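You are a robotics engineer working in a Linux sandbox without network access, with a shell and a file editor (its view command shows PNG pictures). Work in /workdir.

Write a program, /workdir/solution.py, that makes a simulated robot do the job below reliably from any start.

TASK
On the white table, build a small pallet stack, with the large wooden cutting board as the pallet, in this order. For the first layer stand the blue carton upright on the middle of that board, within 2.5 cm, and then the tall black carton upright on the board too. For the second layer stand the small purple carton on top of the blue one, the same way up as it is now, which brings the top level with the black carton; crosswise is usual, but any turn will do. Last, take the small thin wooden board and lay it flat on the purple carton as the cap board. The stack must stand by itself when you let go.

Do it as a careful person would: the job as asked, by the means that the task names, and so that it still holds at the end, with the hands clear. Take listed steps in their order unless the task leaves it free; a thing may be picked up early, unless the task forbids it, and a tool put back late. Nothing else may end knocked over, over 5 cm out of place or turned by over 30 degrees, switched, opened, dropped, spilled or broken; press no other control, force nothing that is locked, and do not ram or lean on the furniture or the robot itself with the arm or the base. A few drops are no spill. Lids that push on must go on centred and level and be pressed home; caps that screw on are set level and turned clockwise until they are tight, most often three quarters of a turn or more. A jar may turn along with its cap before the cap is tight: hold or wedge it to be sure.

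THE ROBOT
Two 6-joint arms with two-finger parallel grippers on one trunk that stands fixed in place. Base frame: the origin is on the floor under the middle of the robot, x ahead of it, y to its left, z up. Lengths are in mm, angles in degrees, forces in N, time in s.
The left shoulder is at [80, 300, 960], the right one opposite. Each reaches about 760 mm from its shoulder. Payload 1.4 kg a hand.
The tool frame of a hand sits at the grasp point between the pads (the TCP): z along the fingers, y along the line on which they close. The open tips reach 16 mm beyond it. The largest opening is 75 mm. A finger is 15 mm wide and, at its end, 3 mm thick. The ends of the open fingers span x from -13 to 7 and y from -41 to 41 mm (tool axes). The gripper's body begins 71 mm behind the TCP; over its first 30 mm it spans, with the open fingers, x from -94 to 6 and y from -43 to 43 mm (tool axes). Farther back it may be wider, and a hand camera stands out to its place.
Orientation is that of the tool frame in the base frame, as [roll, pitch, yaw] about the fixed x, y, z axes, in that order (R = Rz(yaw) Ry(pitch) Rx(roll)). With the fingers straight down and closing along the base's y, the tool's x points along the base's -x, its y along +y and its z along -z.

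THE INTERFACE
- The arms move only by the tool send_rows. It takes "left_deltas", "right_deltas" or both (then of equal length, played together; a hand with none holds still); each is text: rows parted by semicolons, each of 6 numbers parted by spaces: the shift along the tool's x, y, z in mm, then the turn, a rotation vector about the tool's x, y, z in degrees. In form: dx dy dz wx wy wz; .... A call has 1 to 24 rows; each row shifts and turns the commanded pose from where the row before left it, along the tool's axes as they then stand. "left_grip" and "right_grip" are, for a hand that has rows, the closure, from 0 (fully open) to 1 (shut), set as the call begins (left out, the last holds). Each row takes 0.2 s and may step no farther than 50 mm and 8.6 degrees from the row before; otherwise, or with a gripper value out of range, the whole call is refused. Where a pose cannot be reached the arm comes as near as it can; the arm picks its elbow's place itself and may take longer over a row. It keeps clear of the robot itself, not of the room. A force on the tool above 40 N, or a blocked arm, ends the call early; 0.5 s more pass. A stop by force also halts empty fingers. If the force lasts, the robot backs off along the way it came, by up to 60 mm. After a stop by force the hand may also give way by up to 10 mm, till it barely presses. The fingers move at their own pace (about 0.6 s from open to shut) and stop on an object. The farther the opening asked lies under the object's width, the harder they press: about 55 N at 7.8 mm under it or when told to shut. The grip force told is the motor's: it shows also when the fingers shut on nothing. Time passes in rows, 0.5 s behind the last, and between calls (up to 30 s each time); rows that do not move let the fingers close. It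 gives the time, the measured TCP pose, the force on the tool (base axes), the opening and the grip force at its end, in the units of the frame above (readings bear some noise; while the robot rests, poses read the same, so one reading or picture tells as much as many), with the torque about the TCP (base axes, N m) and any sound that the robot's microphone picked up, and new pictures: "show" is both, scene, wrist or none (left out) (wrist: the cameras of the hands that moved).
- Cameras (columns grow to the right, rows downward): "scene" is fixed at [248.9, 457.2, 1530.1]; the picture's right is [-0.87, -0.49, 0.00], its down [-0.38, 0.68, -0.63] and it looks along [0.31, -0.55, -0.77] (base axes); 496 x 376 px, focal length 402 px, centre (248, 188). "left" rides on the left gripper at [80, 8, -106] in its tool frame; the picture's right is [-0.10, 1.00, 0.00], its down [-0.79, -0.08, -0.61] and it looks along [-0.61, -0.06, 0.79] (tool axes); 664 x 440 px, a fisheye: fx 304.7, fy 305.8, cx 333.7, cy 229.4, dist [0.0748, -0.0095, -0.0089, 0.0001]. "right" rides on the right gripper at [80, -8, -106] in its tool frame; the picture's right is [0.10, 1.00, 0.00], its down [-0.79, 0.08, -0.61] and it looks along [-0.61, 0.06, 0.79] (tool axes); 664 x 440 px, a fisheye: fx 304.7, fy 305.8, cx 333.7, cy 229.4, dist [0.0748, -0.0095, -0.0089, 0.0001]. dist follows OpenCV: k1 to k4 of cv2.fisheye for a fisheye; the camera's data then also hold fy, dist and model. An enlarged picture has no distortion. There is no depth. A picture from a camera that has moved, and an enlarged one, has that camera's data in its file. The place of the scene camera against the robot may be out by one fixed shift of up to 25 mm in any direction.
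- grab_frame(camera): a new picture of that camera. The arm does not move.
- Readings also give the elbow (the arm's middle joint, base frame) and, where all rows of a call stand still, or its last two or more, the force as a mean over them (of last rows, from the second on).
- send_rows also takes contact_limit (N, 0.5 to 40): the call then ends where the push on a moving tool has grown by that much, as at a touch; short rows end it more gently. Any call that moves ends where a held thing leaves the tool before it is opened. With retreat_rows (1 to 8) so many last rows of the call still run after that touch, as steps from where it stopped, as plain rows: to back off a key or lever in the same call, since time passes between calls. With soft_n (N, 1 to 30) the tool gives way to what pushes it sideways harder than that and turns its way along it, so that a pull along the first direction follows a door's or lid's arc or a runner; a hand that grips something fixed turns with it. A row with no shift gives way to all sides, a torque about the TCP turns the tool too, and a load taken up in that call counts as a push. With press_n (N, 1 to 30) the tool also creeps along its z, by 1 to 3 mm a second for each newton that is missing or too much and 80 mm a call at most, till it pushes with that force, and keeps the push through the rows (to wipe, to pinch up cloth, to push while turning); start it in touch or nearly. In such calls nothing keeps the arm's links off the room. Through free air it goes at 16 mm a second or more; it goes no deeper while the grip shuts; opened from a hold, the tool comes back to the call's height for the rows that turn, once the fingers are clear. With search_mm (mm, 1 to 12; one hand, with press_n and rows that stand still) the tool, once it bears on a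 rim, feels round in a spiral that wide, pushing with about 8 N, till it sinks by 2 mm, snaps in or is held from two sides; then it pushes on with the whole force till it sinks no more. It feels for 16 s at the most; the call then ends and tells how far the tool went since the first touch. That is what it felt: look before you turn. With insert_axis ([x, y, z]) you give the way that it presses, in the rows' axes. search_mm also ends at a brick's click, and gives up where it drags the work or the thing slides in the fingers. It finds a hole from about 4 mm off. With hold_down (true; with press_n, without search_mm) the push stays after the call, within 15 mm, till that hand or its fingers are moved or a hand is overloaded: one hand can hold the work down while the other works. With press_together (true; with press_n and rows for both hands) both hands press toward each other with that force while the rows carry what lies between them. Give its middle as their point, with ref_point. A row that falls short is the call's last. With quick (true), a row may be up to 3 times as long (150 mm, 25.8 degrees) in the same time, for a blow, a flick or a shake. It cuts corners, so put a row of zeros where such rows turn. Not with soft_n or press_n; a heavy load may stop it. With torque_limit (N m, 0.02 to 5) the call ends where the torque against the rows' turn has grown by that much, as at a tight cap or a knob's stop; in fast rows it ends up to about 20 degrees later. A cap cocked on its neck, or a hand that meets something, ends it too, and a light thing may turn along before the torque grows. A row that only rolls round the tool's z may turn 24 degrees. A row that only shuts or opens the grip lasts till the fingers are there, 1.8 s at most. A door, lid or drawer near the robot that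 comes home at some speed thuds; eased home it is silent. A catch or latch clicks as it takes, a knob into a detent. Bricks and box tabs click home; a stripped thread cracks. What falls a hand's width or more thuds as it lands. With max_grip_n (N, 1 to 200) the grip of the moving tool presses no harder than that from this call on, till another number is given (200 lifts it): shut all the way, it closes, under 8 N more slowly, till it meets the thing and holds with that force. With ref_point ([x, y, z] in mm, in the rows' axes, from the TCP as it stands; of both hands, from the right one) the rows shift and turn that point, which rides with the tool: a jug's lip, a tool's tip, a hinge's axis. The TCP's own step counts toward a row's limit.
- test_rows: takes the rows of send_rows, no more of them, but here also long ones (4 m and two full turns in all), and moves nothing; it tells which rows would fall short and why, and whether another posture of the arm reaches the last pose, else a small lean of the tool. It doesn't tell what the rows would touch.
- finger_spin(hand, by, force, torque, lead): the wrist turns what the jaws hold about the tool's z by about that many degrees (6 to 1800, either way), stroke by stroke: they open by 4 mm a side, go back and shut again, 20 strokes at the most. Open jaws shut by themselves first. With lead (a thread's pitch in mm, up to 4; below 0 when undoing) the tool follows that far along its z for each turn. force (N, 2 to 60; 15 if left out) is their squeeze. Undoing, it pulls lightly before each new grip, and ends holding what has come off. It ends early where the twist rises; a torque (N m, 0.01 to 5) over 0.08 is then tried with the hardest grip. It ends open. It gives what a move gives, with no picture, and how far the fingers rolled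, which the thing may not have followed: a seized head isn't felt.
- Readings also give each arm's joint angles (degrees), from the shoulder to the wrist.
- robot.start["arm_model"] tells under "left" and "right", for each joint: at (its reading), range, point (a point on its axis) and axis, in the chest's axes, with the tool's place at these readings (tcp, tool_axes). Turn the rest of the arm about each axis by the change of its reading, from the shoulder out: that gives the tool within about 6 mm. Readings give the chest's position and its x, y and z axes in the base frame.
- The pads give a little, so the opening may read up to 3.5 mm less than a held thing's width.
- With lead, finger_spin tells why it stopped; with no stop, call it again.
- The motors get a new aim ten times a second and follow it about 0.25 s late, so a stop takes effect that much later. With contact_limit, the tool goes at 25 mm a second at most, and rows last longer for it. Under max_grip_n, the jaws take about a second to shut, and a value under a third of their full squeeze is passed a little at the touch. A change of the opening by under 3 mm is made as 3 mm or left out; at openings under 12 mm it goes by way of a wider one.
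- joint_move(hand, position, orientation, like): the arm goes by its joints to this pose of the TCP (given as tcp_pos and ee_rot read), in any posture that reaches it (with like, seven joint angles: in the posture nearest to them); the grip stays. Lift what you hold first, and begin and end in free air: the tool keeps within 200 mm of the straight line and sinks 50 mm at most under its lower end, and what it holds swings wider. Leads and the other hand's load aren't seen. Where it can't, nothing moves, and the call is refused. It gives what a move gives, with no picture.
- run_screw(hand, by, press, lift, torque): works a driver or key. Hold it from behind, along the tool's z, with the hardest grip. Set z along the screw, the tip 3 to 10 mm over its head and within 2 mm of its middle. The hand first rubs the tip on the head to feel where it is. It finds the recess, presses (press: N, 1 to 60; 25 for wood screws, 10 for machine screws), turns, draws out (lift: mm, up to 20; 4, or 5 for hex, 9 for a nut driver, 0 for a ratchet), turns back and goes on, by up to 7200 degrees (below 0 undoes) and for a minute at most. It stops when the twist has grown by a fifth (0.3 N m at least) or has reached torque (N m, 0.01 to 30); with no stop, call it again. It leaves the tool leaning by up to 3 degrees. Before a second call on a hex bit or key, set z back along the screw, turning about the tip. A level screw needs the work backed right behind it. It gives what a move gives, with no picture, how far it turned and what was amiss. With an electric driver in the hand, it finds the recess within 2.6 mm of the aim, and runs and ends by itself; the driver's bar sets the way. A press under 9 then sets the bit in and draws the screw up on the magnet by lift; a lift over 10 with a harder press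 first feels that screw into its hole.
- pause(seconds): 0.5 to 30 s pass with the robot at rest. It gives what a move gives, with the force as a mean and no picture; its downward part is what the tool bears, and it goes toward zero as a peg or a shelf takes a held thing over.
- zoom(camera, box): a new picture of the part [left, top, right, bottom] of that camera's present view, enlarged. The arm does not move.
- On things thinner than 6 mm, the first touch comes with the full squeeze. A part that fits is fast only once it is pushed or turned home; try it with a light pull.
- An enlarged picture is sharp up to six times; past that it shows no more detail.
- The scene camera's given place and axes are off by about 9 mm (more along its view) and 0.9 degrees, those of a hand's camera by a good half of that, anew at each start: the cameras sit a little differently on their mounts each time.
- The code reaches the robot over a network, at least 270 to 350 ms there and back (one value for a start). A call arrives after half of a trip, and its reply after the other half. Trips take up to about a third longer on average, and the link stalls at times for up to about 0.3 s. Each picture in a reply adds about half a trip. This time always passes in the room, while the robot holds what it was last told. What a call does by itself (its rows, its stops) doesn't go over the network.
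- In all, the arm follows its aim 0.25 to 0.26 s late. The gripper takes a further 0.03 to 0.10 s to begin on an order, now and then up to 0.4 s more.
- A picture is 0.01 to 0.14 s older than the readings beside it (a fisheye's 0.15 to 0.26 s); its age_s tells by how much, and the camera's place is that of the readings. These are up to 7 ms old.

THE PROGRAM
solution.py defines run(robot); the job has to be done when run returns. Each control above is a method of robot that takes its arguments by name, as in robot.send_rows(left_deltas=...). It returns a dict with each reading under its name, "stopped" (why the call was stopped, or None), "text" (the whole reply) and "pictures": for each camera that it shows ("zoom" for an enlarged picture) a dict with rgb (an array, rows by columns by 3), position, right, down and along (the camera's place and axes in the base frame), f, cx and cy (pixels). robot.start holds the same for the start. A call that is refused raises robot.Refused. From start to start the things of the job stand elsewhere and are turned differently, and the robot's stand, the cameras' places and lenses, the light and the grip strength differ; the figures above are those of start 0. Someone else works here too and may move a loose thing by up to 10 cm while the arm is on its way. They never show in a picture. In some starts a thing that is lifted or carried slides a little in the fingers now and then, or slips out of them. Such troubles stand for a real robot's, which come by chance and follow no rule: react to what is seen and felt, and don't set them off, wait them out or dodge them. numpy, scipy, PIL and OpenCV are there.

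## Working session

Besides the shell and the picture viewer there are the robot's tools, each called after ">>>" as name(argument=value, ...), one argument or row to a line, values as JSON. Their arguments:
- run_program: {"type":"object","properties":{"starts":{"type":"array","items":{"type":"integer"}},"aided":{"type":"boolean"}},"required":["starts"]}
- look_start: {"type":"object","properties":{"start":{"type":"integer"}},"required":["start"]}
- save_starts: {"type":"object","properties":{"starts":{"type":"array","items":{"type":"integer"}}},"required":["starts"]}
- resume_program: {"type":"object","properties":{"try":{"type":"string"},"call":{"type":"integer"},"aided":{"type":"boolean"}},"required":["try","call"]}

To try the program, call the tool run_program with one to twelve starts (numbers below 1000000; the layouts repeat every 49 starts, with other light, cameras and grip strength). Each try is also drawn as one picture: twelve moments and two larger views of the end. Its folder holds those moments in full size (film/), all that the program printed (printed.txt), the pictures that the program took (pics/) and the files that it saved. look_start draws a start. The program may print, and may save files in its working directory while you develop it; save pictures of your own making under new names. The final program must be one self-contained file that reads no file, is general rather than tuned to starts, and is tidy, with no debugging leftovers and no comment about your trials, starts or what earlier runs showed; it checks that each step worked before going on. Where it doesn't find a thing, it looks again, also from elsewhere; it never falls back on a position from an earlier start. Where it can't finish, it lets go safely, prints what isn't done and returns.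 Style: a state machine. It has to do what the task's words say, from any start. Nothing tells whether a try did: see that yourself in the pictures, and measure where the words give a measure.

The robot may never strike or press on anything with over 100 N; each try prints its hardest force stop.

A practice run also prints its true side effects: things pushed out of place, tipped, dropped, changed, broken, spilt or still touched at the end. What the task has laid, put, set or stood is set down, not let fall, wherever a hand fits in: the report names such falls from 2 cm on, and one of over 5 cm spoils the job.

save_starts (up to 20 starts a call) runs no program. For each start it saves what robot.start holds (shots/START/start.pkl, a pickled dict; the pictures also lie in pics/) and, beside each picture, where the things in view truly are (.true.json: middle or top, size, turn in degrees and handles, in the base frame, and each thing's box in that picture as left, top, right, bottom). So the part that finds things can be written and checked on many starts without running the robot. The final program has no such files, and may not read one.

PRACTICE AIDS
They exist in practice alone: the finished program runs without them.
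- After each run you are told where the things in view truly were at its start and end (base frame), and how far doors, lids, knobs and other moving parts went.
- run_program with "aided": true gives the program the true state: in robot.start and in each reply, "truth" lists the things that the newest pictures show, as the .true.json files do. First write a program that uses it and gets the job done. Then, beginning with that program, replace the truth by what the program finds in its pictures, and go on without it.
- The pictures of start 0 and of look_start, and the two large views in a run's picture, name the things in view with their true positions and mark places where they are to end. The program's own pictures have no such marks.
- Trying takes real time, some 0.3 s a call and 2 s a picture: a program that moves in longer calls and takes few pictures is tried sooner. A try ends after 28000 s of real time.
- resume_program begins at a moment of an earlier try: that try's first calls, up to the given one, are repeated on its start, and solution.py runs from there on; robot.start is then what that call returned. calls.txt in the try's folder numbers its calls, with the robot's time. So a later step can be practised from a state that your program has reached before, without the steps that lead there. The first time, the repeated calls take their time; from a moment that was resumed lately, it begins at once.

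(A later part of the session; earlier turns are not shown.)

```bash
cd /workdir; cat dev/p4_arm.py dev/p6_scene.py
```

```text
from p3_vision import *  #DEV


# ---------------------------------------------------------------- moving an arm

STILL = "0 0 0 0 0 0"


class Stopped(Exception):
    """The robot ended a move early."""


class Arm:
    """One arm: what it was told, what it reads, and how its true pose differs from the reading."""

    # The errors: joint offsets, a twist of the arm's base, one of its tool, and one there that changes with posture.
    SPREAD = np.repeat([0.6, 2.4, 8.0, 0.7, 0.85, 0.25, 1.9, 0.25], 3)
    DRAG = np.array([0.22, 0.82, 0.34, 0.3, 0.33, 0.28])     # how far friction holds each joint behind its command
    GIVE = np.array([0.0, 0.42, 0.44, 2.9, 2.9, 2.5])        # and how far each gives, in degrees for a N m

    def __init__(self, side, reply):
        self.side = side
        self.read(reply)
        self.restart()
        self.weight, self.load_middle = 0.0, np.zeros((1, 3))
        self.errors, self.covariance, self.seen_at = np.zeros(24), np.diag(self.SPREAD ** 2), self.q
        self.mount = inverse(self.reading) @ camera_pose(reply["pictures"][side])
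        self.tint = None

    def read(self, reply):
        R = Rotation.from_euler("xyz", reply[self.side + "_ee_rot"], degrees=True).as_matrix()
        self.reading = pose(R, reply[self.side + "_tcp_pos"])
        self.q = joints_for(self.side, self.reading)
        if np.isnan(self.q).any():
            self.q = np.delete(np.array(reply[self.side + "_joint angles"], float), 2)
        self.opening = float(reply[self.side + "_opening"])

    def restart(self):
        """Count rows from the present pose."""
        self.command, self.due, self.way, self.surplus = self.reading, None, np.zeros(6), np.zeros(6)

    def bear(self, weight, middle=(0, 0, 0)):
        """From now on, make up for this weight (N) at this point of the tool frame."""
        self.weight, self.load_middle = weight, np.array([middle], float)
        self.due, self.surplus = None, np.zeros(6)

    def drag(self, q):
        """The shoulder's friction grows with the reach."""
        return self.DRAG * [1, np.linalg.norm((skeleton(self.side, q)[1][3] - shoulder_axis(self.side))[:2]) / 500, 1, 1, 1, 1]

    def sag(self, q):
        heights = carry(skeleton(self.side, q + np.eye(7, 6))[0], self.load_middle)[:, 0, 2]
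        return self.GIVE * self.weight * np.degrees(heights[:6] - heights[6]) / 1000

    def corrections(self, errors):
        pivot = pose(p=shoulder_axis(self.side))
        return nudged(pivot, errors[6:12]) @ inverse(pivot), nudged(np.eye(4), errors[12:18] + errors[18:])

    def place(self, q, errors=None):
        """The true tool pose and points of the arm at the joint readings q."""
        errors = self.errors if errors is None else errors
        base, tool = self.corrections(errors)
        T, points = skeleton(self.side, q + errors[:6])
        return base @ T @ tool, carry(base, points)

    def hand(self):
        return self.place(self.q)[0]

    def joints(self, T):
        """The joint readings that truly put the tool at T."""
        base, tool = self.corrections(self.errors)
        return joints_for(self.side, inverse(base) @ T @ inverse(tool)) - self.errors[:6]

    def sensitivity(self, q):
        T = self.place(q)[0]
        return np.stack([twist_between(T, self.place(q, self.errors + 0.01 * e)[0]) for e in np.eye(24)], 1) / 0.01

    def fade(self, q):
        """Forget the posture's share of the error, the more the farther the arm has gone since it was last seen."""
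        keep = np.r_[np.ones(18), np.full(6, np.exp(-0.005 - np.linalg.norm(q - self.seen_at) / 40))]
        self.errors = self.errors * keep
        self.covariance = self.covariance * np.outer(keep, keep) + np.diag((1 - keep ** 2) * self.SPREAD ** 2)
        self.seen_at = q

    def expected_frame(self):
        """The hand's frame, as far as it is known before a picture is fitted."""
        self.fade(self.q)
        H = self.sensitivity(self.q)
        return Frame(self.hand()).expect(H @ self.covariance @ H.T)

    def learn(self, q, frame, information):
        """Take in what a fit found for the hand's frame at the joint readings q."""
        self.fade(q)
        stiffness = np.linalg.inv(frame.covariance)
        seen = information - stiffness
        start, gain = self.errors, np.linalg.inv(self.covariance)
        for _ in range(2):
            H = self.sensitivity(q)
            miss = twist_between(self.place(q)[0], frame.T) + H @ (self.errors - start)
            self.covariance = np.linalg.inv(gain + H.T @ seen @ H)
            self.errors = start + self.covariance @ H.T @ (seen @ miss + stiffness @ twist_between(frame.prior, frame.T))

    def rows(self, path):
        """The rows along a joint path. Each joint is led by its drag, its sag, and by what it has lately trailed beyond
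        these; that surplus counts the less the farther the joint goes, and little once it turns back."""
        surplus = self.surplus if self.due is None else np.clip(self.surplus + 0.85 * (self.due - self.q), -2, 2)
        last, former_way, lines, self.due = self.q, self.way, [], path[-1]
        for q in path:
            moving = np.abs(q - last) > 0.22
            self.way, last = np.where(moving, np.sign(q - last), self.way), np.where(moving, q, last)
            self.surplus = surplus * np.where(self.way == former_way, 0.55 + 0.45 * np.exp(-np.abs(q - self.q)), 0.25)
            told = np.clip(q + self.drag(q) * self.way + self.sag(q) + self.surplus, JOINT_LOW + 0.5, JOINT_HIGH - 0.5)
            start, T = self.command, skeleton(self.side, told)[0]
            count = int(np.max(np.divide(apart(start, T), (48, 8.2)))) + 1
            for share in np.arange(1, count + 1) / count:
                before, self.command = self.command, nudged(start, share * twist_between(start, T))
                lines.append(" ".join("%.3f" % v for v in twist_between(np.eye(4), inverse(before) @ self.command)))
        return lines


def paced(side, path, speed):
    """A dense joint path as calls of rows that begin and end gently; speed is the most mm in a row."""
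    T = skeleton(side, path)[0]
    turns = Rotation.from_matrix(np.swapaxes(T[:-1, :3, :3], 1, 2) @ T[1:, :3, :3]).magnitude()
    steps = np.max([np.linalg.norm(np.diff(T[:, :3, 3], axis=0), axis=1), 5.5 * np.degrees(turns),
                    4.5 * np.abs(np.diff(path, axis=0)).max(1)], 0)
    along = np.r_[0, np.cumsum(steps + 1e-6)]
    count = int(along[-1] / speed * np.pi / 2) + 2
    calls = -(-count // 20)
    ease = 0.5 - 0.5 * np.cos(np.linspace(0, np.pi, -(-count // calls) + 1)[1:])
    return [np.stack([np.interp((k + ease) * along[-1] / calls, along, joint) for joint in path.T], 1) for k in range(calls)]


class Body:
    """The robot, with both its arms."""

    def __init__(self, robot):
        self.robot = robot
        self.arms = {side: Arm(side, robot.start) for side in SIDES}
        self.latest = None              # the arm that moved last, and where its hand came from

    def send(self, **arguments):
        reply = self.robot.send_rows(**arguments)
        for arm in self.arms.values():
            arm.read(reply)
            if reply["stopped"] and arguments.get(arm.side + "_deltas", STILL) != STILL:
                arm.restart()
        if reply["stopped"]:
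            raise Stopped(reply["stopped"])
        return reply

    def follow(self, arm, path, speed):
        """Move along a dense joint path. The joints are soft, so one that falls behind has met something."""
        self.latest = arm, arm.hand()
        for call in paced(arm.side, path, speed):
            rows = arm.rows(call)
            for first in range(0, len(rows), 24):
                self.send(**{arm.side + "_deltas": ";".join(rows[first:first + 24])})
            distance, angle = apart(arm.hand(), arm.place(call[-1])[0])
            NOTE(arm, call, distance, angle)  #DEV
            if distance > 25 or angle > 5:
                arm.bear(arm.weight, arm.load_middle[0])
                raise Stopped("the %s hand is held back" % arm.side)

    def line(self, arm, T, speed):
        """Move the tool straight to T."""
        start = arm.hand()
        way = twist_between(start, T)
        path = arm.joints(np.array([nudged(start, t * way) for t in np.linspace(0, 1, 15)]))
        if joint_room(path[1:]).min() < -1:
            raise Stopped("out of reach")
        self.follow(arm, np.r_[[arm.q], path[1:]], speed)

    def settle(self, arm, T, tolerance=2.0, tries=4):
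        """Correct what the soft joints have left over. Gives how far the tool still is from T."""
        for _ in range(tries):
            distance, angle = apart(arm.hand(), T)
            if distance < tolerance and angle < 0.5 * tolerance:
                break
            self.line(arm, T, 10)
        return apart(arm.hand(), T)[0]

    def back_off(self):
        """Take the hand that moved last a little way back."""
        if self.latest:
            arm, before = self.latest
            way = twist_between(arm.hand(), before)
            self.line(arm, nudged(arm.hand(), way * 25 / max(np.linalg.norm(way[:3]), 25)), 10)

    def grip(self, arm, opening, force=200):
        """Move the fingers. Gives the force with which they press."""
        side = arm.side
        reply = self.send(**{side + "_deltas": ";".join([STILL] * 4), side + "_grip": 1 - opening / FULL_OPENING}, max_grip_n=force)
        return reply[side + "_grasp_force"]


NOTE = lambda *a: None  #DEV
from p5_plan import *  #DEV


# ---------------------------------------------------------------- where the things are

AT_REST = [1.5, 1.5, 0.2, 0.03, 0.03, 1.0]          # spreads of a frame's twist: shift, then turn
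ROUGH = [15, 15, 0.2, 0.03, 0.03, 6]
IN_HAND = [3, 1.2, 3, 1.5, 4, 1.5]
WORK_ZONE = grid((300, 930), (-480, 360), (760, 900))
TABLE_GUESS = pose(p=(*WORK_ZONE.mean(0)[:2], TABLE_TOP - SHAPES["table"].half[2]))


def enough(expected, found):
    return found > 0.42 * expected


def squared(name, T):
    """The nearest pose, in the tool frame, in which a thing lies flat and in the middle between the pads."""
    across = T[:3, 2 if name == "cap" else 1]
    T = nudged(T, np.r_[0, 0, 0, np.degrees(np.cross(across, [0, np.sign(across[1]), 0]))])
    return shifted(T, [0, -T[1, 3], 0])


def search_starts(views, name, floors, near, reach, fallen):
    """Poses from which to search for a thing: on these floors, within reach of a place, and where its colour shows."""
    rests = [np.eye(3)] + ([turn(0, 90), turn(1, 90)] if fallen and name in CARTONS else [])
    poses = []
    for floor, T in floors:
        counts = np.ceil(SHAPES[floor].half[:2] / 50 - 0.01) + 2 * (floor == "table")
        cells = carry(T, grid(*[100 * (np.arange(n) - (n - 1) / 2) for n in counts], [SHAPES[floor].half[2]]))
        for cell in cells[np.linalg.norm(cells[:, :2] - near[:2], axis=1) < reach + 70]:
            for R in rests:
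                middle = cell + np.abs(R[2]) @ SHAPES[name].half * UP
                if shows(views, name, middle, 50):
                    poses += [pose(turn(2, yaw) @ R, middle) for yaw in range(0, 1 if name == "tin" else 180, 15)]
    return poses


class Shot:
    """A hand camera's picture, and how the robot stood for it."""

    def __init__(self, arm, picture, arms):
        self.arm, self.picture, self.q = arm, picture, arm.q
        self.postures = [(a, a.q, a.opening) for a in arms.values()]
        self.hand = arm.expected_frame()
        self.view = View(picture, Frame(arm.mount, self.hand))


def hide_robot(view, postures, own=None):
    """Mark in a view where the arms and hands are."""
    solids, centres, radii = [], [], []
    for arm, q, opening in postures:
        T, points = arm.place(q)
        solids += [(solid, view.camera.parent.T if arm is own else T) for solid in hand_solids(opening)]
        (links, link_radii), (hand, hand_radii) = arm_balls(points), hand_balls(opening)
        if arm is not own:
            centres += [links, carry(T, hand[-8:])]
            radii += [link_radii, hand_radii[-8:]]
    return view.mask_robot(solids, (np.concatenate(centres), np.concatenate(radii)))


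class Scene:
    """The things on the table and in the hand, as the cameras show them."""

    def __init__(self, body):
        self.body, self.arms = body, body.arms
        self.held, self.holder = None, None
        self.fixed = None
        self.forget()

    def forget(self):
        self.things, self.lost, self.vague = {}, set(), set()

    def places(self):
        return {name: self.holder.hand() @ frame.T if name == self.held else frame.T for name, frame in self.things.items()}

    def take(self, name, arm, grasp):
        self.held, self.holder = name, arm
        self.things[name] = Frame(squared(name, inverse(grasp)))

    def grasp(self):
        return inverse(self.things[self.held].T)

    def release(self):
        if self.held:
            name, T = self.held, self.places()[self.held]
            self.held, self.holder = None, None
            self.put(name, T)

    def put(self, name, T):
        """Take a thing to rest near T, flat on its nearest face."""
        T = levelled(T, T[:3, 3])
        if name != "table":
            places = self.places()
            bearer = bearer_of(name, T, places)
            T[2, 3] = top_of(bearer, places[bearer]) + np.abs(T[2, :3]) @ SHAPES[name].half
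        self.things[name] = Frame(T).expect(ROUGH)

    def shoot(self, *arms):
        reply = self.body.send(**{arm.side + "_deltas": STILL for arm in arms}, show="wrist")
        return [Shot(arm, reply["pictures"][arm.side], self.arms) for arm in arms]

    def overview(self):
        """The fixed camera's view of the table, enlarged."""
        picture = self.body.robot.start["pictures"]["scene"]
        whole = View(picture, Frame(camera_pose(picture)))
        uv = whole.project(WORK_ZONE)
        box = np.r_[np.maximum(uv.min(0), 0), np.minimum(uv.max(0), whole.size)]
        picture = self.body.robot.zoom(camera="scene", box=[int(v) for v in box])["pictures"]["zoom"]
        view = View(picture, Frame(camera_pose(picture)).expect([12, 12, 12, 0.9, 0.9, 0.9]))
        self.fixed = self.fixed or (view.camera, view.tint())
        view.camera, tint = self.fixed
        return hide_robot(view.balance(tint), [(arm, arm.q, arm.opening) for arm in self.arms.values()])

    def find(self, views, name, near=np.zeros(2), reach=np.inf, moved=False, bearers=None):
        """Search for a thing within reach of a place. True if it was found in a new pose."""
        floors = [(n, self.things[n].T) for n in bearers or BEARERS[name] if n in self.things and n != self.held]
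        T = search(views, name, self.things, search_starts(views, name, floors, near, reach, moved))
        return T is not None and self.adopt(views, name, [T], 2.3 if moved else 1)

    def find_table(self, views):
        T = search(views, "table", self.things, list(shifted(TABLE_GUESS, grid(*[(-100, 0, 100)] * 2, [0]))))
        return T is not None and self.adopt(views, "table", [T])

    def find_cap(self, views):
        """The cap board hides the tin that bears it, so it is sought first, at the tin's height."""
        floor = shifted(self.things["table"].T, 2 * SHAPES["tin"].half[2] * UP)
        T = search(views, "cap", self.things, search_starts(views, "cap", [("table", floor)], np.zeros(2), np.inf, False))
        if T is not None:
            self.put("tin", T)
            self.adopt(views, "cap", [T])

    def adopt(self, views, name, poses, doubt=1):
        """Fit a thing from each of these poses, and keep the best if its edges agree clearly better than the known pose's."""
        known = self.things.get(name)
        best = (3 * doubt + (max(self.rating(views, name), 0) * (1 + 0.15 * doubt) if known else 0), known)
        if name == "black":
            poses = poses + [T @ pose(R) for T in poses for R in (turn(2, (90, -20, 20)) if T[2, 2] > 0.7 else [turn(0, 180)])]
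        for T in poses:
            self.put(name, T)
            fit(views, self.things, [self.things[name]], (9, 6, 4, 3), [name])
            if not self.doubtful(views, name, 0.33):
                best = max(best, (self.rating(views, name), self.things[name]), key=lambda option: option[0])
        self.things[name] = best[1]
        if best[1] is None:
            del self.things[name]
        return best[1] is not known

    def rating(self, views, name):
        expected, found = agreement(views, name, self.things)
        return found - 0.2 * expected

    def survey(self, overview, shots):
        """Find all things and the errors of the arms, from the fixed camera's view and from shots of the open hands."""
        for arm in self.arms.values():
            own = [shot for shot in shots if shot.arm is arm]
            arm.tint = np.median([shot.view.tint() for shot in own], 0)
            arm.mount = calibrate_mount([shot.view.balance(arm.tint) for shot in own], arm.side, arm.mount)
            for shot in own:
                shot.view.camera = Frame(arm.mount, shot.hand)
                hide_robot(shot.view, shot.postures, arm)
        self.things = {"table": Frame(TABLE_GUESS)}
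        for name in ("pallet", "blue", "black", "purple"):
            self.find([overview], name, bearers=["table"])
        self.find_cap([overview])
        on_table = {name: frame for name, frame in self.things.items() if name != "table"}
        if len(on_table) < 3:
            return False
        for shot in shots:
            realign(shot.view, on_table, shot.hand, 9)
            fit([shot.view], on_table, [shot.hand])
        self.find_table([overview] + [shot.view for shot in shots if self.aligned(shot.view)])
        views = [overview] + [shot.view for shot in shots]
        cameras = [overview.camera] + [shot.hand for shot in shots]
        fit(views, self.things, cameras + list(self.things.values()), (8, 5, 4))
        if "cap" not in self.things or not enough(*agreement(views, "cap", self.things)):
            self.find_cap(views[1::2])
        for name in BEARERS:
            if name not in self.things or not enough(*agreement(views, name, self.things)):
                self.find(views[1::2], name)
        if "black" in self.things:
            self.adopt(views, "black", [self.things["black"].T])
        for shot in shots:
            if not self.aligned(shot.view):
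                shot.hand.T = shot.hand.prior
                realign(shot.view, self.things, shot.hand, 9)
        information = fit(views, self.things, cameras + list(self.things.values()))
        good = [shot for shot in shots if self.aligned(shot.view)]
        self.lost = {name for name in BEARERS if name not in self.things}
        DEBUG("survey", self, shots, views)  #DEV
        if self.lost or self.doubtful(views, "table", 0.3) or any(sum(shot.arm is arm for shot in good) < 2 for arm in self.arms.values()):
            return False
        for shot in good:
            shot.arm.learn(shot.q, shot.hand, information[shot.hand])
        return True

    def aligned(self, view):
        return enough(*np.sum([agreement([view], name, self.things) for name in self.things if name != "table"], 0))

    def find_in_hand(self, views):
        """Search the slides and swings that a thing can make between the fingers, and keep what fits best."""
        frame, hand = self.things[self.held], self.things[self.held].parent.T
        known = squared(self.held, frame.T)
        shifts = grid(np.arange(-42, 43, 3.5), [0], np.arange(-42, 43, 3.5))
        found = []
        for angle in (0, -4, 4, -8, 8, -13, 13, -19, 19, -26, 26, -34, 34, -43, 43):
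            T = pose(turn(1, angle)) @ known
            scores = scan(views, self.held, self.things, hand @ T, shifts @ hand[:3, :3].T, 3)
            found.append((scores.max(), shifted(T, shifts[scores.argmax()])))
        ratings, poses = [], []
        for T in [known] + [T for _, T in sorted(found, key=lambda f: -f[0])[:3]]:
            fit(views, self.things, [frame.expect(IN_HAND, T)], (8, 5, 3), [self.held])
            ratings.append(self.rating(views, self.held) + (0 if poses else 2))
            poses.append(frame.T)
        frame.expect(IN_HAND, squared(self.held, poses[np.argmax(ratings)]))

    def doubtful(self, views, name, share):
        expected, found = agreement(views, name, self.things)
        return expected > 15 and found < share * expected

    def plain(self, views, name):
        expected, found = agreement(views, name, self.things)
        return expected > 15 and enough(expected, found)

    def absent(self, views, name):
        """Whether other colours show where a thing should be."""
        X = carry(self.things[name].world(), 0.6 * SHAPES[name].half * grid(*[(-1, 0, 1)] * 3))
        fits = []
        for view in views:
            uv = view.project(X)
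            uv = uv[view.clear(name, X, uv, self.things)]
            fits += list(np.maximum(pick(view.colours[COLOUR[name]], uv), pick(view.colours["dark"], uv)))
        return len(fits) > 8 and np.mean(fits) < 0.5

    def insist_on(self, name):
        """Count a thing as lost unless the last look has shown it clearly."""
        self.lost |= self.vague & {name}

    def look(self, thorough=False):
        """Bring all poses up to date from the three cameras. What doesn't show in its place is sought nearby, or all over."""
        shots = self.shoot(*self.arms.values())
        views = [hide_robot(shot.view.balance(shot.arm.tint), shot.postures, shot.arm) for shot in shots] + [self.overview()]
        for frame in self.things.values():
            frame.expect(AT_REST)
        if self.held:
            self.things[self.held].parent = next(shot.hand for shot in shots if shot.arm is self.holder)
            self.find_in_hand(views)
        loose = [name for name in self.things if name != "table"]

        def adjust():
            free = [shot.hand for shot in shots] + [self.things[name] for name in loose]
            for frame in free:
                frame.T = frame.prior
            return fit(views, self.things, free)

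        information = adjust()
        for name in loose:
            if name != self.held and (name in self.lost or self.doubtful(views, name, 0.55)):
                if self.find(views, name, self.things[name].T[:2, 3], np.inf if thorough else 130, moved=True):
                    self.things[name].expect(AT_REST)
                    information = adjust()
        self.vague = {name for name in loose if self.doubtful(views, name, 0.33)}
        self.lost = {name for name in loose if name not in ("tin", self.held) and
                     (name in self.vague and self.absent(views, name) or name in self.lost and not self.plain(views, name))}
        for shot in shots:
            shot.arm.learn(shot.q, shot.hand, information[shot.hand])
        DEBUG("look", self, shots, views)  #DEV


DEBUG = lambda *a: None  #DEV
```

```bash
cd /workdir; sed -n 1,270p dev/p5_plan.py
```

```text
from p4_arm import *  #DEV
from scipy.sparse.csgraph import dijkstra


# ---------------------------------------------------------------- keeping clear

STEPS = ("blue", "black", "purple", "cap")
SUPPORT = {"blue": "pallet", "black": "pallet", "purple": "blue", "cap": "purple"}
BEARERS = {"pallet": ("table",), "tin": ("table",), "blue": ("table", "pallet"), "black": ("table", "pallet"),
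           "purple": ("table", "pallet", "blue"), "cap": ("tin", "purple", "table", "pallet")}
OPENING = {"blue": 72.0, "black": FULL_OPENING, "purple": 58.0, "cap": 52.0}
HOVER = 20.0                    # how high a thing is held over what it leaves or is to stand on
DETOUR_COST = {"blue": 2, "black": 2, "purple": 2, "cap": 5}
SKINS = {name: SHAPES[name].skin() for name in STEPS}
BLADE = np.array([p for p in finger_points(0, 1) if p[1] == 0])         # a finger's inner face, midway between the two


def fixed_box(xs, ys, zs):
    low, high = np.transpose([xs, ys, zs])
    return block(*(high - low)), pose(p=(low + high) / 2)


STAND = [fixed_box((-150, 155), (-460, 460), (500, 875)), fixed_box((-100, 60), (-60, 60), (800, 1800))]
BESIDE_TABLE = [fixed_box((270, 900), (-1500, 1500), (-700, 1500)),         # the wall behind it
                fixed_box((-250, 250), (-350, 350), (-700, -20)),           # its own body
                fixed_box((-400, 270), (-500, 1200), (-700, -50)),          # all that lies well under its top
                fixed_box((-270, 270), (-1200, -490), (-700, 145)),         # the rack to its right
                fixed_box((-270, 270), (-1200, -600), (-700, 700))]         # what stands on that rack
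UNSEEN = [fixed_box((300, 1200), (-480, 400), (500, 965)), fixed_box((300, 1200), (-1000, 0), (500, 905))]


def watch_pose(side):
    """Where an idle hand waits: out of the way, with the table in view."""
    return pose(tool_axes(-33 * SIDES[side], 38), (300, 480 * SIDES[side], 1020))


def body_balls(arm, q, opening):
    """The arm and its hand at the joint readings q (..., 6), as balls."""
    T, points = arm.place(q)
    (hand, hand_radii), (links, link_radii) = hand_balls(opening), arm_balls(points)
    return np.concatenate([carry(T, hand), links], -2), np.r_[hand_radii, link_radii]


def gap(solids, centres, radii=0):
    """The least distance from each set of balls (..., k, 3) to the solids."""
    flat = np.ascontiguousarray(centres.reshape(-1, 3).T, np.float32)
    least = np.full(flat.shape[1], 500, np.float32)
    for solid, T in solids:
        A = inverse(T).astype(np.float32)
        least = np.minimum(least, solid.distance(*(A[:3, :3] @ flat + A[:3, 3:])))
    return (least.reshape(centres.shape[:-1]) - radii).min(-1)


class Room:
    """What one arm has to keep clear of: the things at these places, the furniture, and the other arm."""

    def __init__(self, arm, idle, places):
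        self.arm, self.places = arm, places
        self.solids = {name: (SHAPES[name], T) for name, T in places.items()}
        self.furniture = STAND + ([(s, places["table"] @ T) for s, T in BESIDE_TABLE] if places else UNSEEN)
        centres, radii = body_balls(idle, idle.joints(watch_pose(idle.side)), FULL_OPENING)
        self.furniture.append(fixed_box(*np.transpose([(centres - radii[:, None]).min(0), (centres + radii[:, None]).max(0)])))

    def without(self, *names):
        return [s for name, s in self.solids.items() if name not in names] + self.furniture

    def arm_gap(self, q, opening, ignore=None):
        return np.concatenate([np.zeros(0)] + [gap(self.without(ignore), *body_balls(self.arm, q[i:i + 100], opening))
                                               for i in range(0, len(q), 100)])

    def load_gap(self, name, poses):
        """The room round a carried thing. It may pass lower over the table and the pallet."""
        skin = carry(poses, SKINS[name])
        return np.minimum(gap(self.without(name, "table", "pallet"), skin), 1.25 * gap([self.solids["table"], self.solids["pallet"]], skin))


# ---------------------------------------------------------------- routes

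class Course:
    """The ways of an empty hand. Its states are joint readings."""

    WEIGHTS = np.array([9.0, 9.0, 7.0, 4.0, 3.5, 2.5])         # mm of travel for a unit of state

    def __init__(self, room):
        self.room, self.arm = room, room.arm

    def joints(self, states):
        return states

    def gaps(self, states, q):
        return self.room.arm_gap(q, self.arm.opening)

    def toll(self, states):
        return np.ones(len(states))

    def room_at(self, states):
        """The clearance in each state; far below zero where the arm can't take it."""
        q = self.joints(states)
        ok = joint_room(q) > -0.5
        room = np.full(len(states), -999.0)
        if ok.any():
            room[ok] = self.gaps(states[ok], q[ok])
        return room

    def between(self, a, b):
        return np.linspace(a, b, int(np.linalg.norm((b - a) * self.WEIGHTS) / 12) + 2)

    def escape(self, state, rng):
        """States that lead from this one up into the open."""
        chain = [state]
        for _ in range(12):
            tries = chain[-1] + 32 * unit(rng.normal(size=(50, 6))) / self.WEIGHTS
            height = np.nan_to_num(skeleton(self.arm.side, self.joints(tries))[0][:, 2, 3])
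            chain.append(tries[(np.minimum(self.room_at(tries), 40) + 0.2 * height).argmax()])
        return np.array(chain)

    def route(self, start, goals, hints=np.zeros((0, 6))):
        """Waypoints from the start to one of the goals, with as much room as can be had; None if there are none."""
        ends = np.r_[[start], goals]
        room = self.room_at(ends)
        rng = np.random.default_rng(0)
        outward = inward = None
        for margin, widening in ((35, 0.4), (35, 0.15), (24, 0.1), (14, 0.06), (9, 0.04)):
            def passable(states):
                distance = np.linalg.norm((states[:, None] - ends) * self.WEIGHTS, axis=2)
                return self.room_at(states) >= np.minimum(margin, (np.maximum(room, -30) - 2 + widening * distance).min(1))

            def sound(a, b):
                states = self.between(a, b)
                return np.abs(np.diff(self.joints(states), axis=0)).max() < 14 and passable(states[1:]).all()

            for goal in ends[1:]:
                if sound(start, goal):
                    return [start, goal]
            if outward is None:
                outward, inward = self.escape(start, rng), np.concatenate([self.escape(goal, rng) for goal in goals])
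            t = rng.uniform(-0.3, 1.3, (700, 1)).clip(0, 1)
            samples = (1 - t) * rng.choice(outward, 700) + t * rng.choice(inward, 700)
            samples += rng.normal(size=samples.shape) * rng.choice([8, 25, 60], (700, 1)) / self.WEIGHTS
            samples = np.r_[hints, outward[1:], inward[1:], samples]
            found = self.cheapest(np.r_[ends, samples[passable(samples)][:230]], len(ends), sound)
            if found is not None:
                return found
        return None

    def cheapest(self, nodes, ends, sound):
        """The cheapest chain of sound links from node 0 to one of the other ends. Links are tested as they come up."""
        toll = self.toll(nodes)
        length = np.linalg.norm((nodes[:, None] - nodes) * self.WEIGHTS, axis=2)
        cost = (length + length ** 2 / 1500) * (toll[:, None] + toll) / 2 + 60
        tested = set()
        for _ in range(400):
            total, previous = dijkstra(cost, indices=0, return_predecessors=True)
            chain = [1 + int(total[1:ends].argmin())]
            if np.isinf(total[chain[0]]):
                break
            while chain[0]:
                chain.insert(0, int(previous[chain[0]]))
            links = [link for link in zip(chain, chain[1:]) if link not in tested]
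            tested.update(links)
            broken = [(a, b) for a, b in links if not sound(nodes[a], nodes[b])]
            for a, b in broken:
                cost[a, b] = cost[b, a] = np.inf
            if not broken:
                return list(nodes[chain])
        return None


class LoadedCourse(Course):
    """The ways of a hand that carries a thing, upright and low. Its states are the thing's place, yaw and lean."""

    WEIGHTS = np.array([1.0, 1.0, 1.0, 2.5, 20.0, 20.0])

    def __init__(self, room, name, grasp):
        super().__init__(room)
        self.name, self.grasp = name, grasp

    @staticmethod
    def poses(states):
        return pose(turn(2, states[:, 3]) @ turn(1, states[:, 4]) @ turn(0, states[:, 5]), states[:, :3])

    @staticmethod
    def state(T):
        return np.r_[T[:3, 3], Rotation.from_matrix(T[:3, :3]).as_euler("ZYX", degrees=True)]

    def joints(self, states):
        return self.arm.joints(self.poses(states) @ self.grasp)

    def gaps(self, states, q):
        return np.minimum(self.room.arm_gap(q, self.arm.opening, self.name), self.room.load_gap(self.name, self.poses(states)))

    def toll(self, states):
        return 1 + (states[:, 2] - states[:, 2].min()) / 80 + np.hypot(states[:, 4], states[:, 5]) / 10

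    def route_between(self, start, goal, earlier):
        """Waypoints from one pose of the thing to another, turning it either way round. An earlier way gives hints."""
        start, goal, hints = self.state(start), self.state(goal), earlier[::2].copy()
        hints[:, 3] += 360 * np.round((start[3] - hints[:1, 3]) / 360)
        swing = (goal[3] - start[3] + 180) % 360 - 180
        swings = [swing] + ([swing - 360 * np.sign(swing)] if abs(swing) > 90 else [])
        return self.route(start, [np.r_[goal[:3], start[3] + s, goal[4:]] for s in swings], hints)


# ---------------------------------------------------------------- grasps

def carton_grasps(name, depths, offsets):
    """Tool poses on a carton, across its narrow side, and what each costs. A deep hold near the middle is best."""
    heading, tilt, back, depth = grid((0, 180), range(-50, 81, 10), offsets, depths).T
    places = (turn(2, heading) @ np.c_[-back, 0 * back, SHAPES[name].half[2] - depth][..., None])[..., 0]
    costs = ((tilt - 15) / 55) ** 2 + ((np.abs(back) - np.abs(back).min()) / 12) ** 2 + (max(depths) - depth) / 9
    return pose(tool_axes(heading, tilt), places), costs


def board_grasps(name, inset):
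    """Level tool poses round a board's rim, with one finger above it and one below, and what each costs."""
    x, y = SHAPES[name].half[:2] - inset
    poses, costs = [], []
    for p in np.unique(mirrored([(x, 0, 0), (x, y / 2, 0), (x, y, 0), (0.7 * x, y, 0), (0, y, 0)]) + 0.0, axis=0):
        for heading in range(0, 360, 10):
            ahead, aside, _ = -p @ turn(2, heading)
            if ahead > 0.6 * abs(aside):
                poses += [pose(tool_axes(heading, 90, roll), p) for roll in (90, -90)]
                costs += 2 * [(ahead / 90) ** 2 + (aside / 35) ** 2]
    return np.array(poses), np.array(costs)


def purchase(name, grasp):
    """How far the fingers reach in from the rim of the faces that they hold."""
    shape, (x, y, z) = SHAPES[name], carry(grasp, BLADE).T
    inward = shape.half[1] - np.abs(y) if name == "cap" else shape.half[2] - (shape.roof or 0) * shape.half[1] - z
    return np.minimum(shape.half[0] - np.abs(x), inward).max()


def body_gap(name, poses):
    """How far all of the hand but its fingers stays from a thing, for tool poses in the thing's frame."""
    centres, radii = hand_balls(OPENING[name])
    return gap([(SHAPES[name], np.eye(4))], carry(poses, centres[radii > 0]), radii[radii > 0])


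def roomy(name, poses, costs):
    ok = body_gap(name, poses) > 7
    return poses[ok], costs[ok]


GRASPS = {"blue": roomy("blue", *carton_grasps("blue", (26, 42), (0, 10, 20))),
          "black": roomy("black", *carton_grasps("black", (42, 54), (0, 15))),
          "purple": roomy("purple", *carton_grasps("purple", (18, 29), (-20, -10, 0, 10, 20))),
          "cap": roomy("cap", *board_grasps("cap", 22))}
END_GRASPS = {"purple": roomy("purple", *carton_grasps("purple", (10, 18, 29), (-42, 42)))}      # these can drag, not lift


def entries(name, grasps):
    """For each grasp, the ways for the open hand to come in, in the thing's frame: the tool's pose there (g, w), the
    shift from there to where the fingers are clear (g, w), and the costs. On a board the tool may dip a little."""
    slant, dip = grid((0, -55, 45), (0, 5, 10) if name == "cap" else (0,)).T
    R = grasps[:, None, :3, :3]
    inner = grasps[:, None] @ pose(turn(0, dip * np.sign(grasps[:, 2, 1])[:, None]))
    ways = R @ np.c_[np.sin(np.radians(slant)), 0 * slant, -np.cos(np.radians(slant))][..., None]
    lengths = np.arange(20.0, 141, 7.5)
    slid = pose(R[:, :, None], grasps[:, None, None, :3, 3] + ways[:, :, None, :, 0] * lengths[:, None])
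    clear = gap([(SHAPES[name], np.eye(4))], carry(slid, BLADE)) > (16 if name == "cap" else 23)
    clear &= np.logical_and.accumulate(body_gap(name, slid) > np.minimum(body_gap(name, grasps) - 1, 4)[:, None, None], 2)
    costs = np.where(clear.any(2), 0.3 * (slant != 0) + (dip / 5) ** 2 / 2 + lengths[clear.argmax(2)] / 100, np.inf)
    return inner, ways[..., 0] * lengths[clear.argmax(2)][..., None], costs


def shortfall(value, least, ample, scale):
    """A cost that begins under an ample value and is infinite under the least."""
    return np.where(value < least, np.inf, (np.maximum(ample - value, 0) / scale) ** 2)
```

```bash
cd /workdir; sed -n 271,530p dev/p5_plan.py
```

```text
def berths(room, name, poses, grasps, hover=HOVER, begun=False):
    """The cheapest way in to each grasp of a thing at each pose: its cost, and the tool's inner and outer pose.
    A move that has begun may go nearer to the limits, and a hand that is nearly there keeps its dip."""
    inner, way, cost = entries(name, grasps)
    stages = np.stack([shifted(inner, f * way) for f in (0, 1, 0.5)], 2)
    T = poses[None, :, None, None] @ stages[:, None]
    T = np.concatenate([T, shifted(T[:, :, :, :1], hover * UP)], 3)
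    q = room.arm.joints(T)
    cost = cost[:, None] + shortfall(joint_room(q).min(3), -0.5 if begun else 2, 12, 6)
    if begun:
        change = np.abs(T[:, :, :, 0, 2, 2] - room.arm.hand()[2, 2])
        cost += 30 * change * (np.linalg.norm(T[:, :, :, 0, :3, 3] - room.arm.hand()[:3, 3], axis=-1) < 120)
    for stage in range(4):
        live = np.isfinite(cost)
        cost[live] += 0.35 * shortfall(room.arm_gap(q[live][:, stage], OPENING[name], name), 1 if begun else 5, 28, 8)
    best = np.take_along_axis(T, cost.argmin(2)[:, :, None, None, None, None], 2)[:, :, 0]
    return cost.min(2), best[:, :, 0], best[:, :, 1]


# ---------------------------------------------------------------- places

def standing(name, support, T, x, y, yaw):
    """Poses of a thing upright on a support at pose T, at these places and turns in the support's axes."""
    level = pose(turn(2, yaw_of(T)), T[:3, 3])
    return level @ pose(turn(2, yaw), np.stack(np.broadcast_arrays(x, y, SHAPES[support].half[2] + SHAPES[name].half[2]), -1))


def top_of(name, T):
    return carry(T, SHAPES[name].corners)[:, 2].max()


def bearer_of(name, T, places):
    """The thing on which one at pose T rests: the highest under its middle."""
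    under = [n for n in BEARERS[name] if n in places and top_of(n, places[n]) < T[2, 3] + 3
             and (np.abs(carry(inverse(places[n]), T[None, :3, 3])[0, :2]) < SHAPES[n].half[:2]).all()]
    return max(under, key=lambda n: top_of(n, places[n]), default="table")


def topmost(name, places):
    """The uppermost of the things that rest on this one, or else itself."""
    loads = [n for n in STEPS if bearer_of(n, places[n], places) == name]
    return topmost(loads[0], places) if loads else name


def resting(name, inner, grasp, bearer, T):
    """The inner tool pose, raised so far that the thing in its grasp just rests on its bearer at pose T."""
    corners = carry(grasp @ inverse(inner) @ T, SHAPES[bearer].corners)
    return shifted(inner, (corners[:, 2].max() + SHAPES[name].half[2]) * UP) if name == "cap" else inner


def footprint(name, yaw):
    """Half the extent in x and y of a thing that is turned by yaw."""
    return np.abs(turn(2, yaw)[..., :2, :2]) @ SHAPES[name].half[:2]


def within(support, T, name, poses, margin):
    """Whether a thing at these poses is so far inside the rim of a support at pose T."""
    corners = carry(inverse(T) @ poses, SHAPES[name].corners)
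    return (np.abs(corners[..., :2]) < SHAPES[support].half[:2] - margin).all((-1, -2))


def stack_spots(name, places):
    """The poses in which a thing may join the stack, and what each costs."""
    support = SUPPORT[name]
    if name == "black":
        u, v, yaw = grid((-1, -0.6, 0, 0.6, 1), (-1, 0, 1), range(0, 360, 15)).T
        x, y = (np.c_[u, v] * (SHAPES[support].half[:2] - 11 - footprint(name, yaw))).T
        poses = standing(name, support, places[support], x, y, yaw)
        to_left = (poses[:, 1, 3] - places[support][1, 3]) / 100
        return poses, shortfall(np.hypot(x, y), 60, 110, 25) + 0.6 * (yaw % 90 > 0) + 0.5 * (1 - to_left)
    offsets = [(0, 0)] + ([(12, 0), (-12, 0), (0, 12), (0, -12)] if name == "blue" else [])
    if name == "cap":
        offsets.append(7 * unit(-carry(inverse(places[support]), places["black"][None, :3, 3])[0, :2]))
    x, y, yaw = np.array([(*offset, a) for offset in offsets for a in range(0, 360, 10 if name == "cap" else 15)], float).T
    return standing(name, support, places[support], x, y, yaw), np.hypot(x, y) / 3 + 0.4 * (yaw % 90 > 0)


def waiting_spots(name, places):
    """Poses in which a thing may wait, and what each costs: a carton on the table, the first also on the pallet,
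    and the cap board elsewhere on its tin."""
    if name == "cap":
        bearing, yaw = grid(range(0, 360, 45), range(0, 360, 15)).T
        spots = [standing(name, "tin", places["tin"], *(22 * turn(2, bearing)[:, :2, 0].T), yaw)]
    else:
        spots = []
        for support in ("table", "pallet") if name == STEPS[0] else ("table",):
            x, y = SHAPES[support].half[:2] - np.hypot(*SHAPES[name].half[:2]) - 8
            spread = grid(np.linspace(-x, x, int(x / 22) + 1), np.linspace(-y, y, int(y / 22) + 2), range(0, 360, 30))
            poses = standing(name, support, places[support], *spread.T)
            spots.append(poses[(support == "pallet") | (gap([(SHAPES["pallet"], places["pallet"])], carry(poses, SKINS[name])) > 12)])
    poses = np.concatenate(spots)
    return poses, np.linalg.norm(poses[:, :3, 3] - places[name][:3, 3], axis=1) / 200


def crowding(name, poses, places):
    """The cost of other things being near a thing at each of these poses; what lies under it doesn't count."""
    under = (name, "table", "pallet", SUPPORT[name]) + (("tin",) if name == "cap" else ())
    room = gap([(SHAPES[n], T) for n, T in places.items() if n not in under], carry(poses, SKINS[name]))
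    return shortfall(room, -1, 14, 4) if name == "cap" else shortfall(room, 12, 30, 10)


class Move:
    """One thing taken by one arm in one grasp to one pose, on the stack or aside."""

    def __init__(self, cost, side, name, grasp, target, serves, hover):
        self.cost, self.side, self.name, self.grasp, self.target = cost, side, name, grasp, target
        self.serves = serves            # for a move aside, the thing for which it makes way
        self.hover = hover              # 0 where the thing is dragged


class Planner:
    """Chooses arms, grasps and places."""

    def __init__(self, arms):
        self.arms = arms

    def room(self, side, places):
        return Room(self.arms[side], self.arms[other(side)], places)

    def berth(self, move, T, places):
        """The cost, the inner and the outer tool pose for a move's grasp of its thing at pose T."""
        return [x[0, 0] for x in berths(self.room(move.side, places), move.name, T[None], move.grasp[None], move.hover, True)]

    def picks(self, side, name, places, hover=HOVER):
        """The best grasps of a thing where it stands, and their costs."""
        grasps, costs = (GRASPS if hover else END_GRASPS)[name]
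        costs = costs + berths(self.room(side, places), name, places[name][None], grasps, hover)[0][:, 0]
        best = np.argsort(costs)[:min(32, np.isfinite(costs).sum())]
        return grasps[best], costs[best]

    def moves(self, name, places, poses, costs, held=None, serves=None, hover=HOVER):
        """The ways to bring a thing to these poses, cheapest first. held is (side, grasp) once it is in a hand."""
        costs = costs + crowding(name, poses, places)
        poses, costs = poses[np.isfinite(costs)], costs[np.isfinite(costs)]
        found = []
        for side in [held[0]] if held else SIDES:
            grasps, picks = (held[1][None], np.zeros(1)) if held else self.picks(side, name, places, hover)
            if len(grasps) and len(poses):
                total = picks[:, None] + costs + berths(self.room(side, places), name, poses, grasps, hover, bool(held))[0]
                found += [Move(total[g, p], side, name, grasps[g], poses[p], serves, hover) for p, g in enumerate(total.argmin(0))
                          if np.isfinite(total[g, p])]
        return sorted(found, key=lambda move: move.cost)

    def stackings(self, name, places, held=None):
        return self.moves(name, places, *stack_spots(name, places), held)

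    def outlook(self, steps, places):
        """What these steps would cost, each done in its cheapest way; one that has no way counts much."""
        total = 0.0
        for name in steps:
            moves = self.stackings(name, places)
            total += moves[0].cost if moves else 60
            places = {**places, name: moves[0].target if moves else stack_spots(name, places)[0][0]}
        return total

    def ranked(self, moves, steps, places, count):
        """The cheapest few moves that differ in their targets, in the order of their cost with the steps that follow."""
        few = []
        for move in moves:
            alike = [apart(move.target, m.target) for m in few if m.side == move.side]
            if len(few) < count and not any(d < 45 and (a < 25 or move.name == "black") for d, a in alike):
                few.append(move)
        for move in few:
            move.cost += self.outlook(steps, {**places, move.name: move.target})
        return sorted(few, key=lambda move: move.cost)

    def direct(self, name, places, held=None):
        """The best moves of a thing onto the stack."""
        later = STEPS[STEPS.index(name) + 1:] if name != STEPS[0] else ()
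        return self.ranked(self.stackings(name, places, held), later, places, 6)

    def options(self, name, places, detoured):
        """The moves toward stacking a thing, best first. Where the direct way is tight, making room may come first."""
        first = STEPS.index(name)
        if detoured or self.outlook([name], places) < 8:
            yield from self.direct(name, places)
        detours = self.drags(name, places) + [move for mover in STEPS[first:] for move in self.asides(mover, name, places)]
        usual = {n: self.outlook(STEPS[first:STEPS.index(n) + 1], places) for n in {move.name for move in detours}}
        detours.sort(key=lambda move: move.cost - usual[move.name] + DETOUR_COST[move.name])
        yield from (move for move in detours if move.cost + DETOUR_COST[move.name] < usual[move.name])
        yield from self.direct(name, places)
        yield from detours

    def drags(self, name, places):
        """The best ways to slide a carton out of a tight place on the table."""
        if name not in END_GRASPS or bearer_of(name, places[name], places) != "table":
            return []
        twists = grid(*[np.arange(-90, 91, 30)] * 2, [0], [0], [0], (-30, 0, 30))
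        ways = np.array([[nudged(places[name], share * twist) for share in np.linspace(0, 1, 6)] for twist in twists])
        room = gap([(SHAPES[n], T) for n, T in places.items() if n not in (name, "table")], carry(ways, SKINS[name]))
        ok = (room >= np.minimum(room[:, :1] - 0.5, 10)).all(1) & within("table", places["table"], name, ways[:, -1], 8)
        poses = ways[ok, -1]
        costs = np.linalg.norm(twists[ok], axis=1) / 100 + self.onward(name, poses, places)
        moves = [move for move in self.moves(name, places, poses, costs, None, name, 0)[:40] if self.can_drag(move, places)]
        return [move for move in self.ranked(moves, [name], places, 5) if move.cost < 60]

    def can_drag(self, move, places):
        room, start = self.room(move.side, places), places[move.name] @ move.grasp
        way = twist_between(start, move.target @ move.grasp)
        q = room.arm.joints(np.array([nudged(start, share * way) for share in np.linspace(0, 1, 8)]))
        return joint_room(q).min() > 1 and room.arm_gap(q, OPENING[move.name], move.name).min() > 5

    def refuges(self, name, places, held=None, origin=None):
        """The handiest moves of a thing to where it can wait, or back to its origin, whatever is to come of it."""
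        poses, costs = waiting_spots(name, places)
        if origin is not None:
            poses, costs = np.r_[poses, [origin]], np.r_[costs, 0]
        best = np.argsort(costs)[:600]
        return self.ranked(self.moves(name, places, poses[best], costs[best], held, name), [], places, 6)

    def asides(self, mover, name, places, held=None):
        """The best moves aside, of the named thing itself or of one in its way, after which it can be stacked."""
        poses, costs = waiting_spots(mover, places)
        if mover != name:
            costs = costs + self.hindrance(mover, poses, name, places)
        if mover != "cap" or mover == name:
            live = np.isfinite(costs + crowding(mover, poses, places))
            poses, costs = poses[live], costs[live] + self.onward(mover, poses[live], places)
        best = np.argsort(costs)[:min(300, np.isfinite(costs).sum())]
        moves = self.moves(mover, places, poses[best], costs[best], held, name) if len(best) else []
        return [move for move in self.ranked(moves, STEPS[STEPS.index(name):STEPS.index(mover) + 1], places, 5) if move.cost < 60]

    def hindrance(self, mover, spots, name, places):
        """What stacking the named thing would cost with another one at each of these spots."""
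        rest = {n: T for n, T in places.items() if n != mover}
        best = np.full(len(spots), np.inf)
        for side in SIDES:
            grasps, picks = self.picks(side, name, rest)
            if len(grasps):
                room, (poses, costs) = self.room(side, rest), stack_spots(name, rest)
                picks = picks + (costs + berths(room, name, poses, grasps)[0]).min(1)
                _, inner, outer = berths(room, name, rest[name][None], grasps)
                for g in np.flatnonzero(np.isfinite(picks)):
                    centres, radii = body_balls(room.arm, room.arm.joints(np.r_[inner[g], outer[g]]), OPENING[name])
                    near = gap([(SHAPES[mover], np.eye(4))], carry(inverse(spots), centres.reshape(-1, 3)), np.tile(radii, 2))
                    best = np.minimum(best, picks[g] + shortfall(near, 6, 45, 15))
        return best

    def onward(self, name, spots, places):
        """What it would cost to stack a thing from each of these spots."""
        poses, costs = stack_spots(name, places)
        costs = costs + crowding(name, poses, places)
        few = np.argsort(costs)[:60]
        grasps, own = GRASPS[name]
        grasps, own = grasps[own < 3.5], own[own < 3.5]
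        best = np.full(len(spots), np.inf)
        for side in SIDES if len(spots) else ():
            room = self.room(side, places)
            ends = own + (costs[few] + berths(room, name, poses[few], grasps)[0]).min(1)
            for g in np.argsort(ends)[:min(40 if name == "cap" else 10, np.isfinite(ends).sum())]:
                best = np.minimum(best, ends[g] + berths(room, name, spots, grasps[g:g + 1])[0][0])
        return best
```

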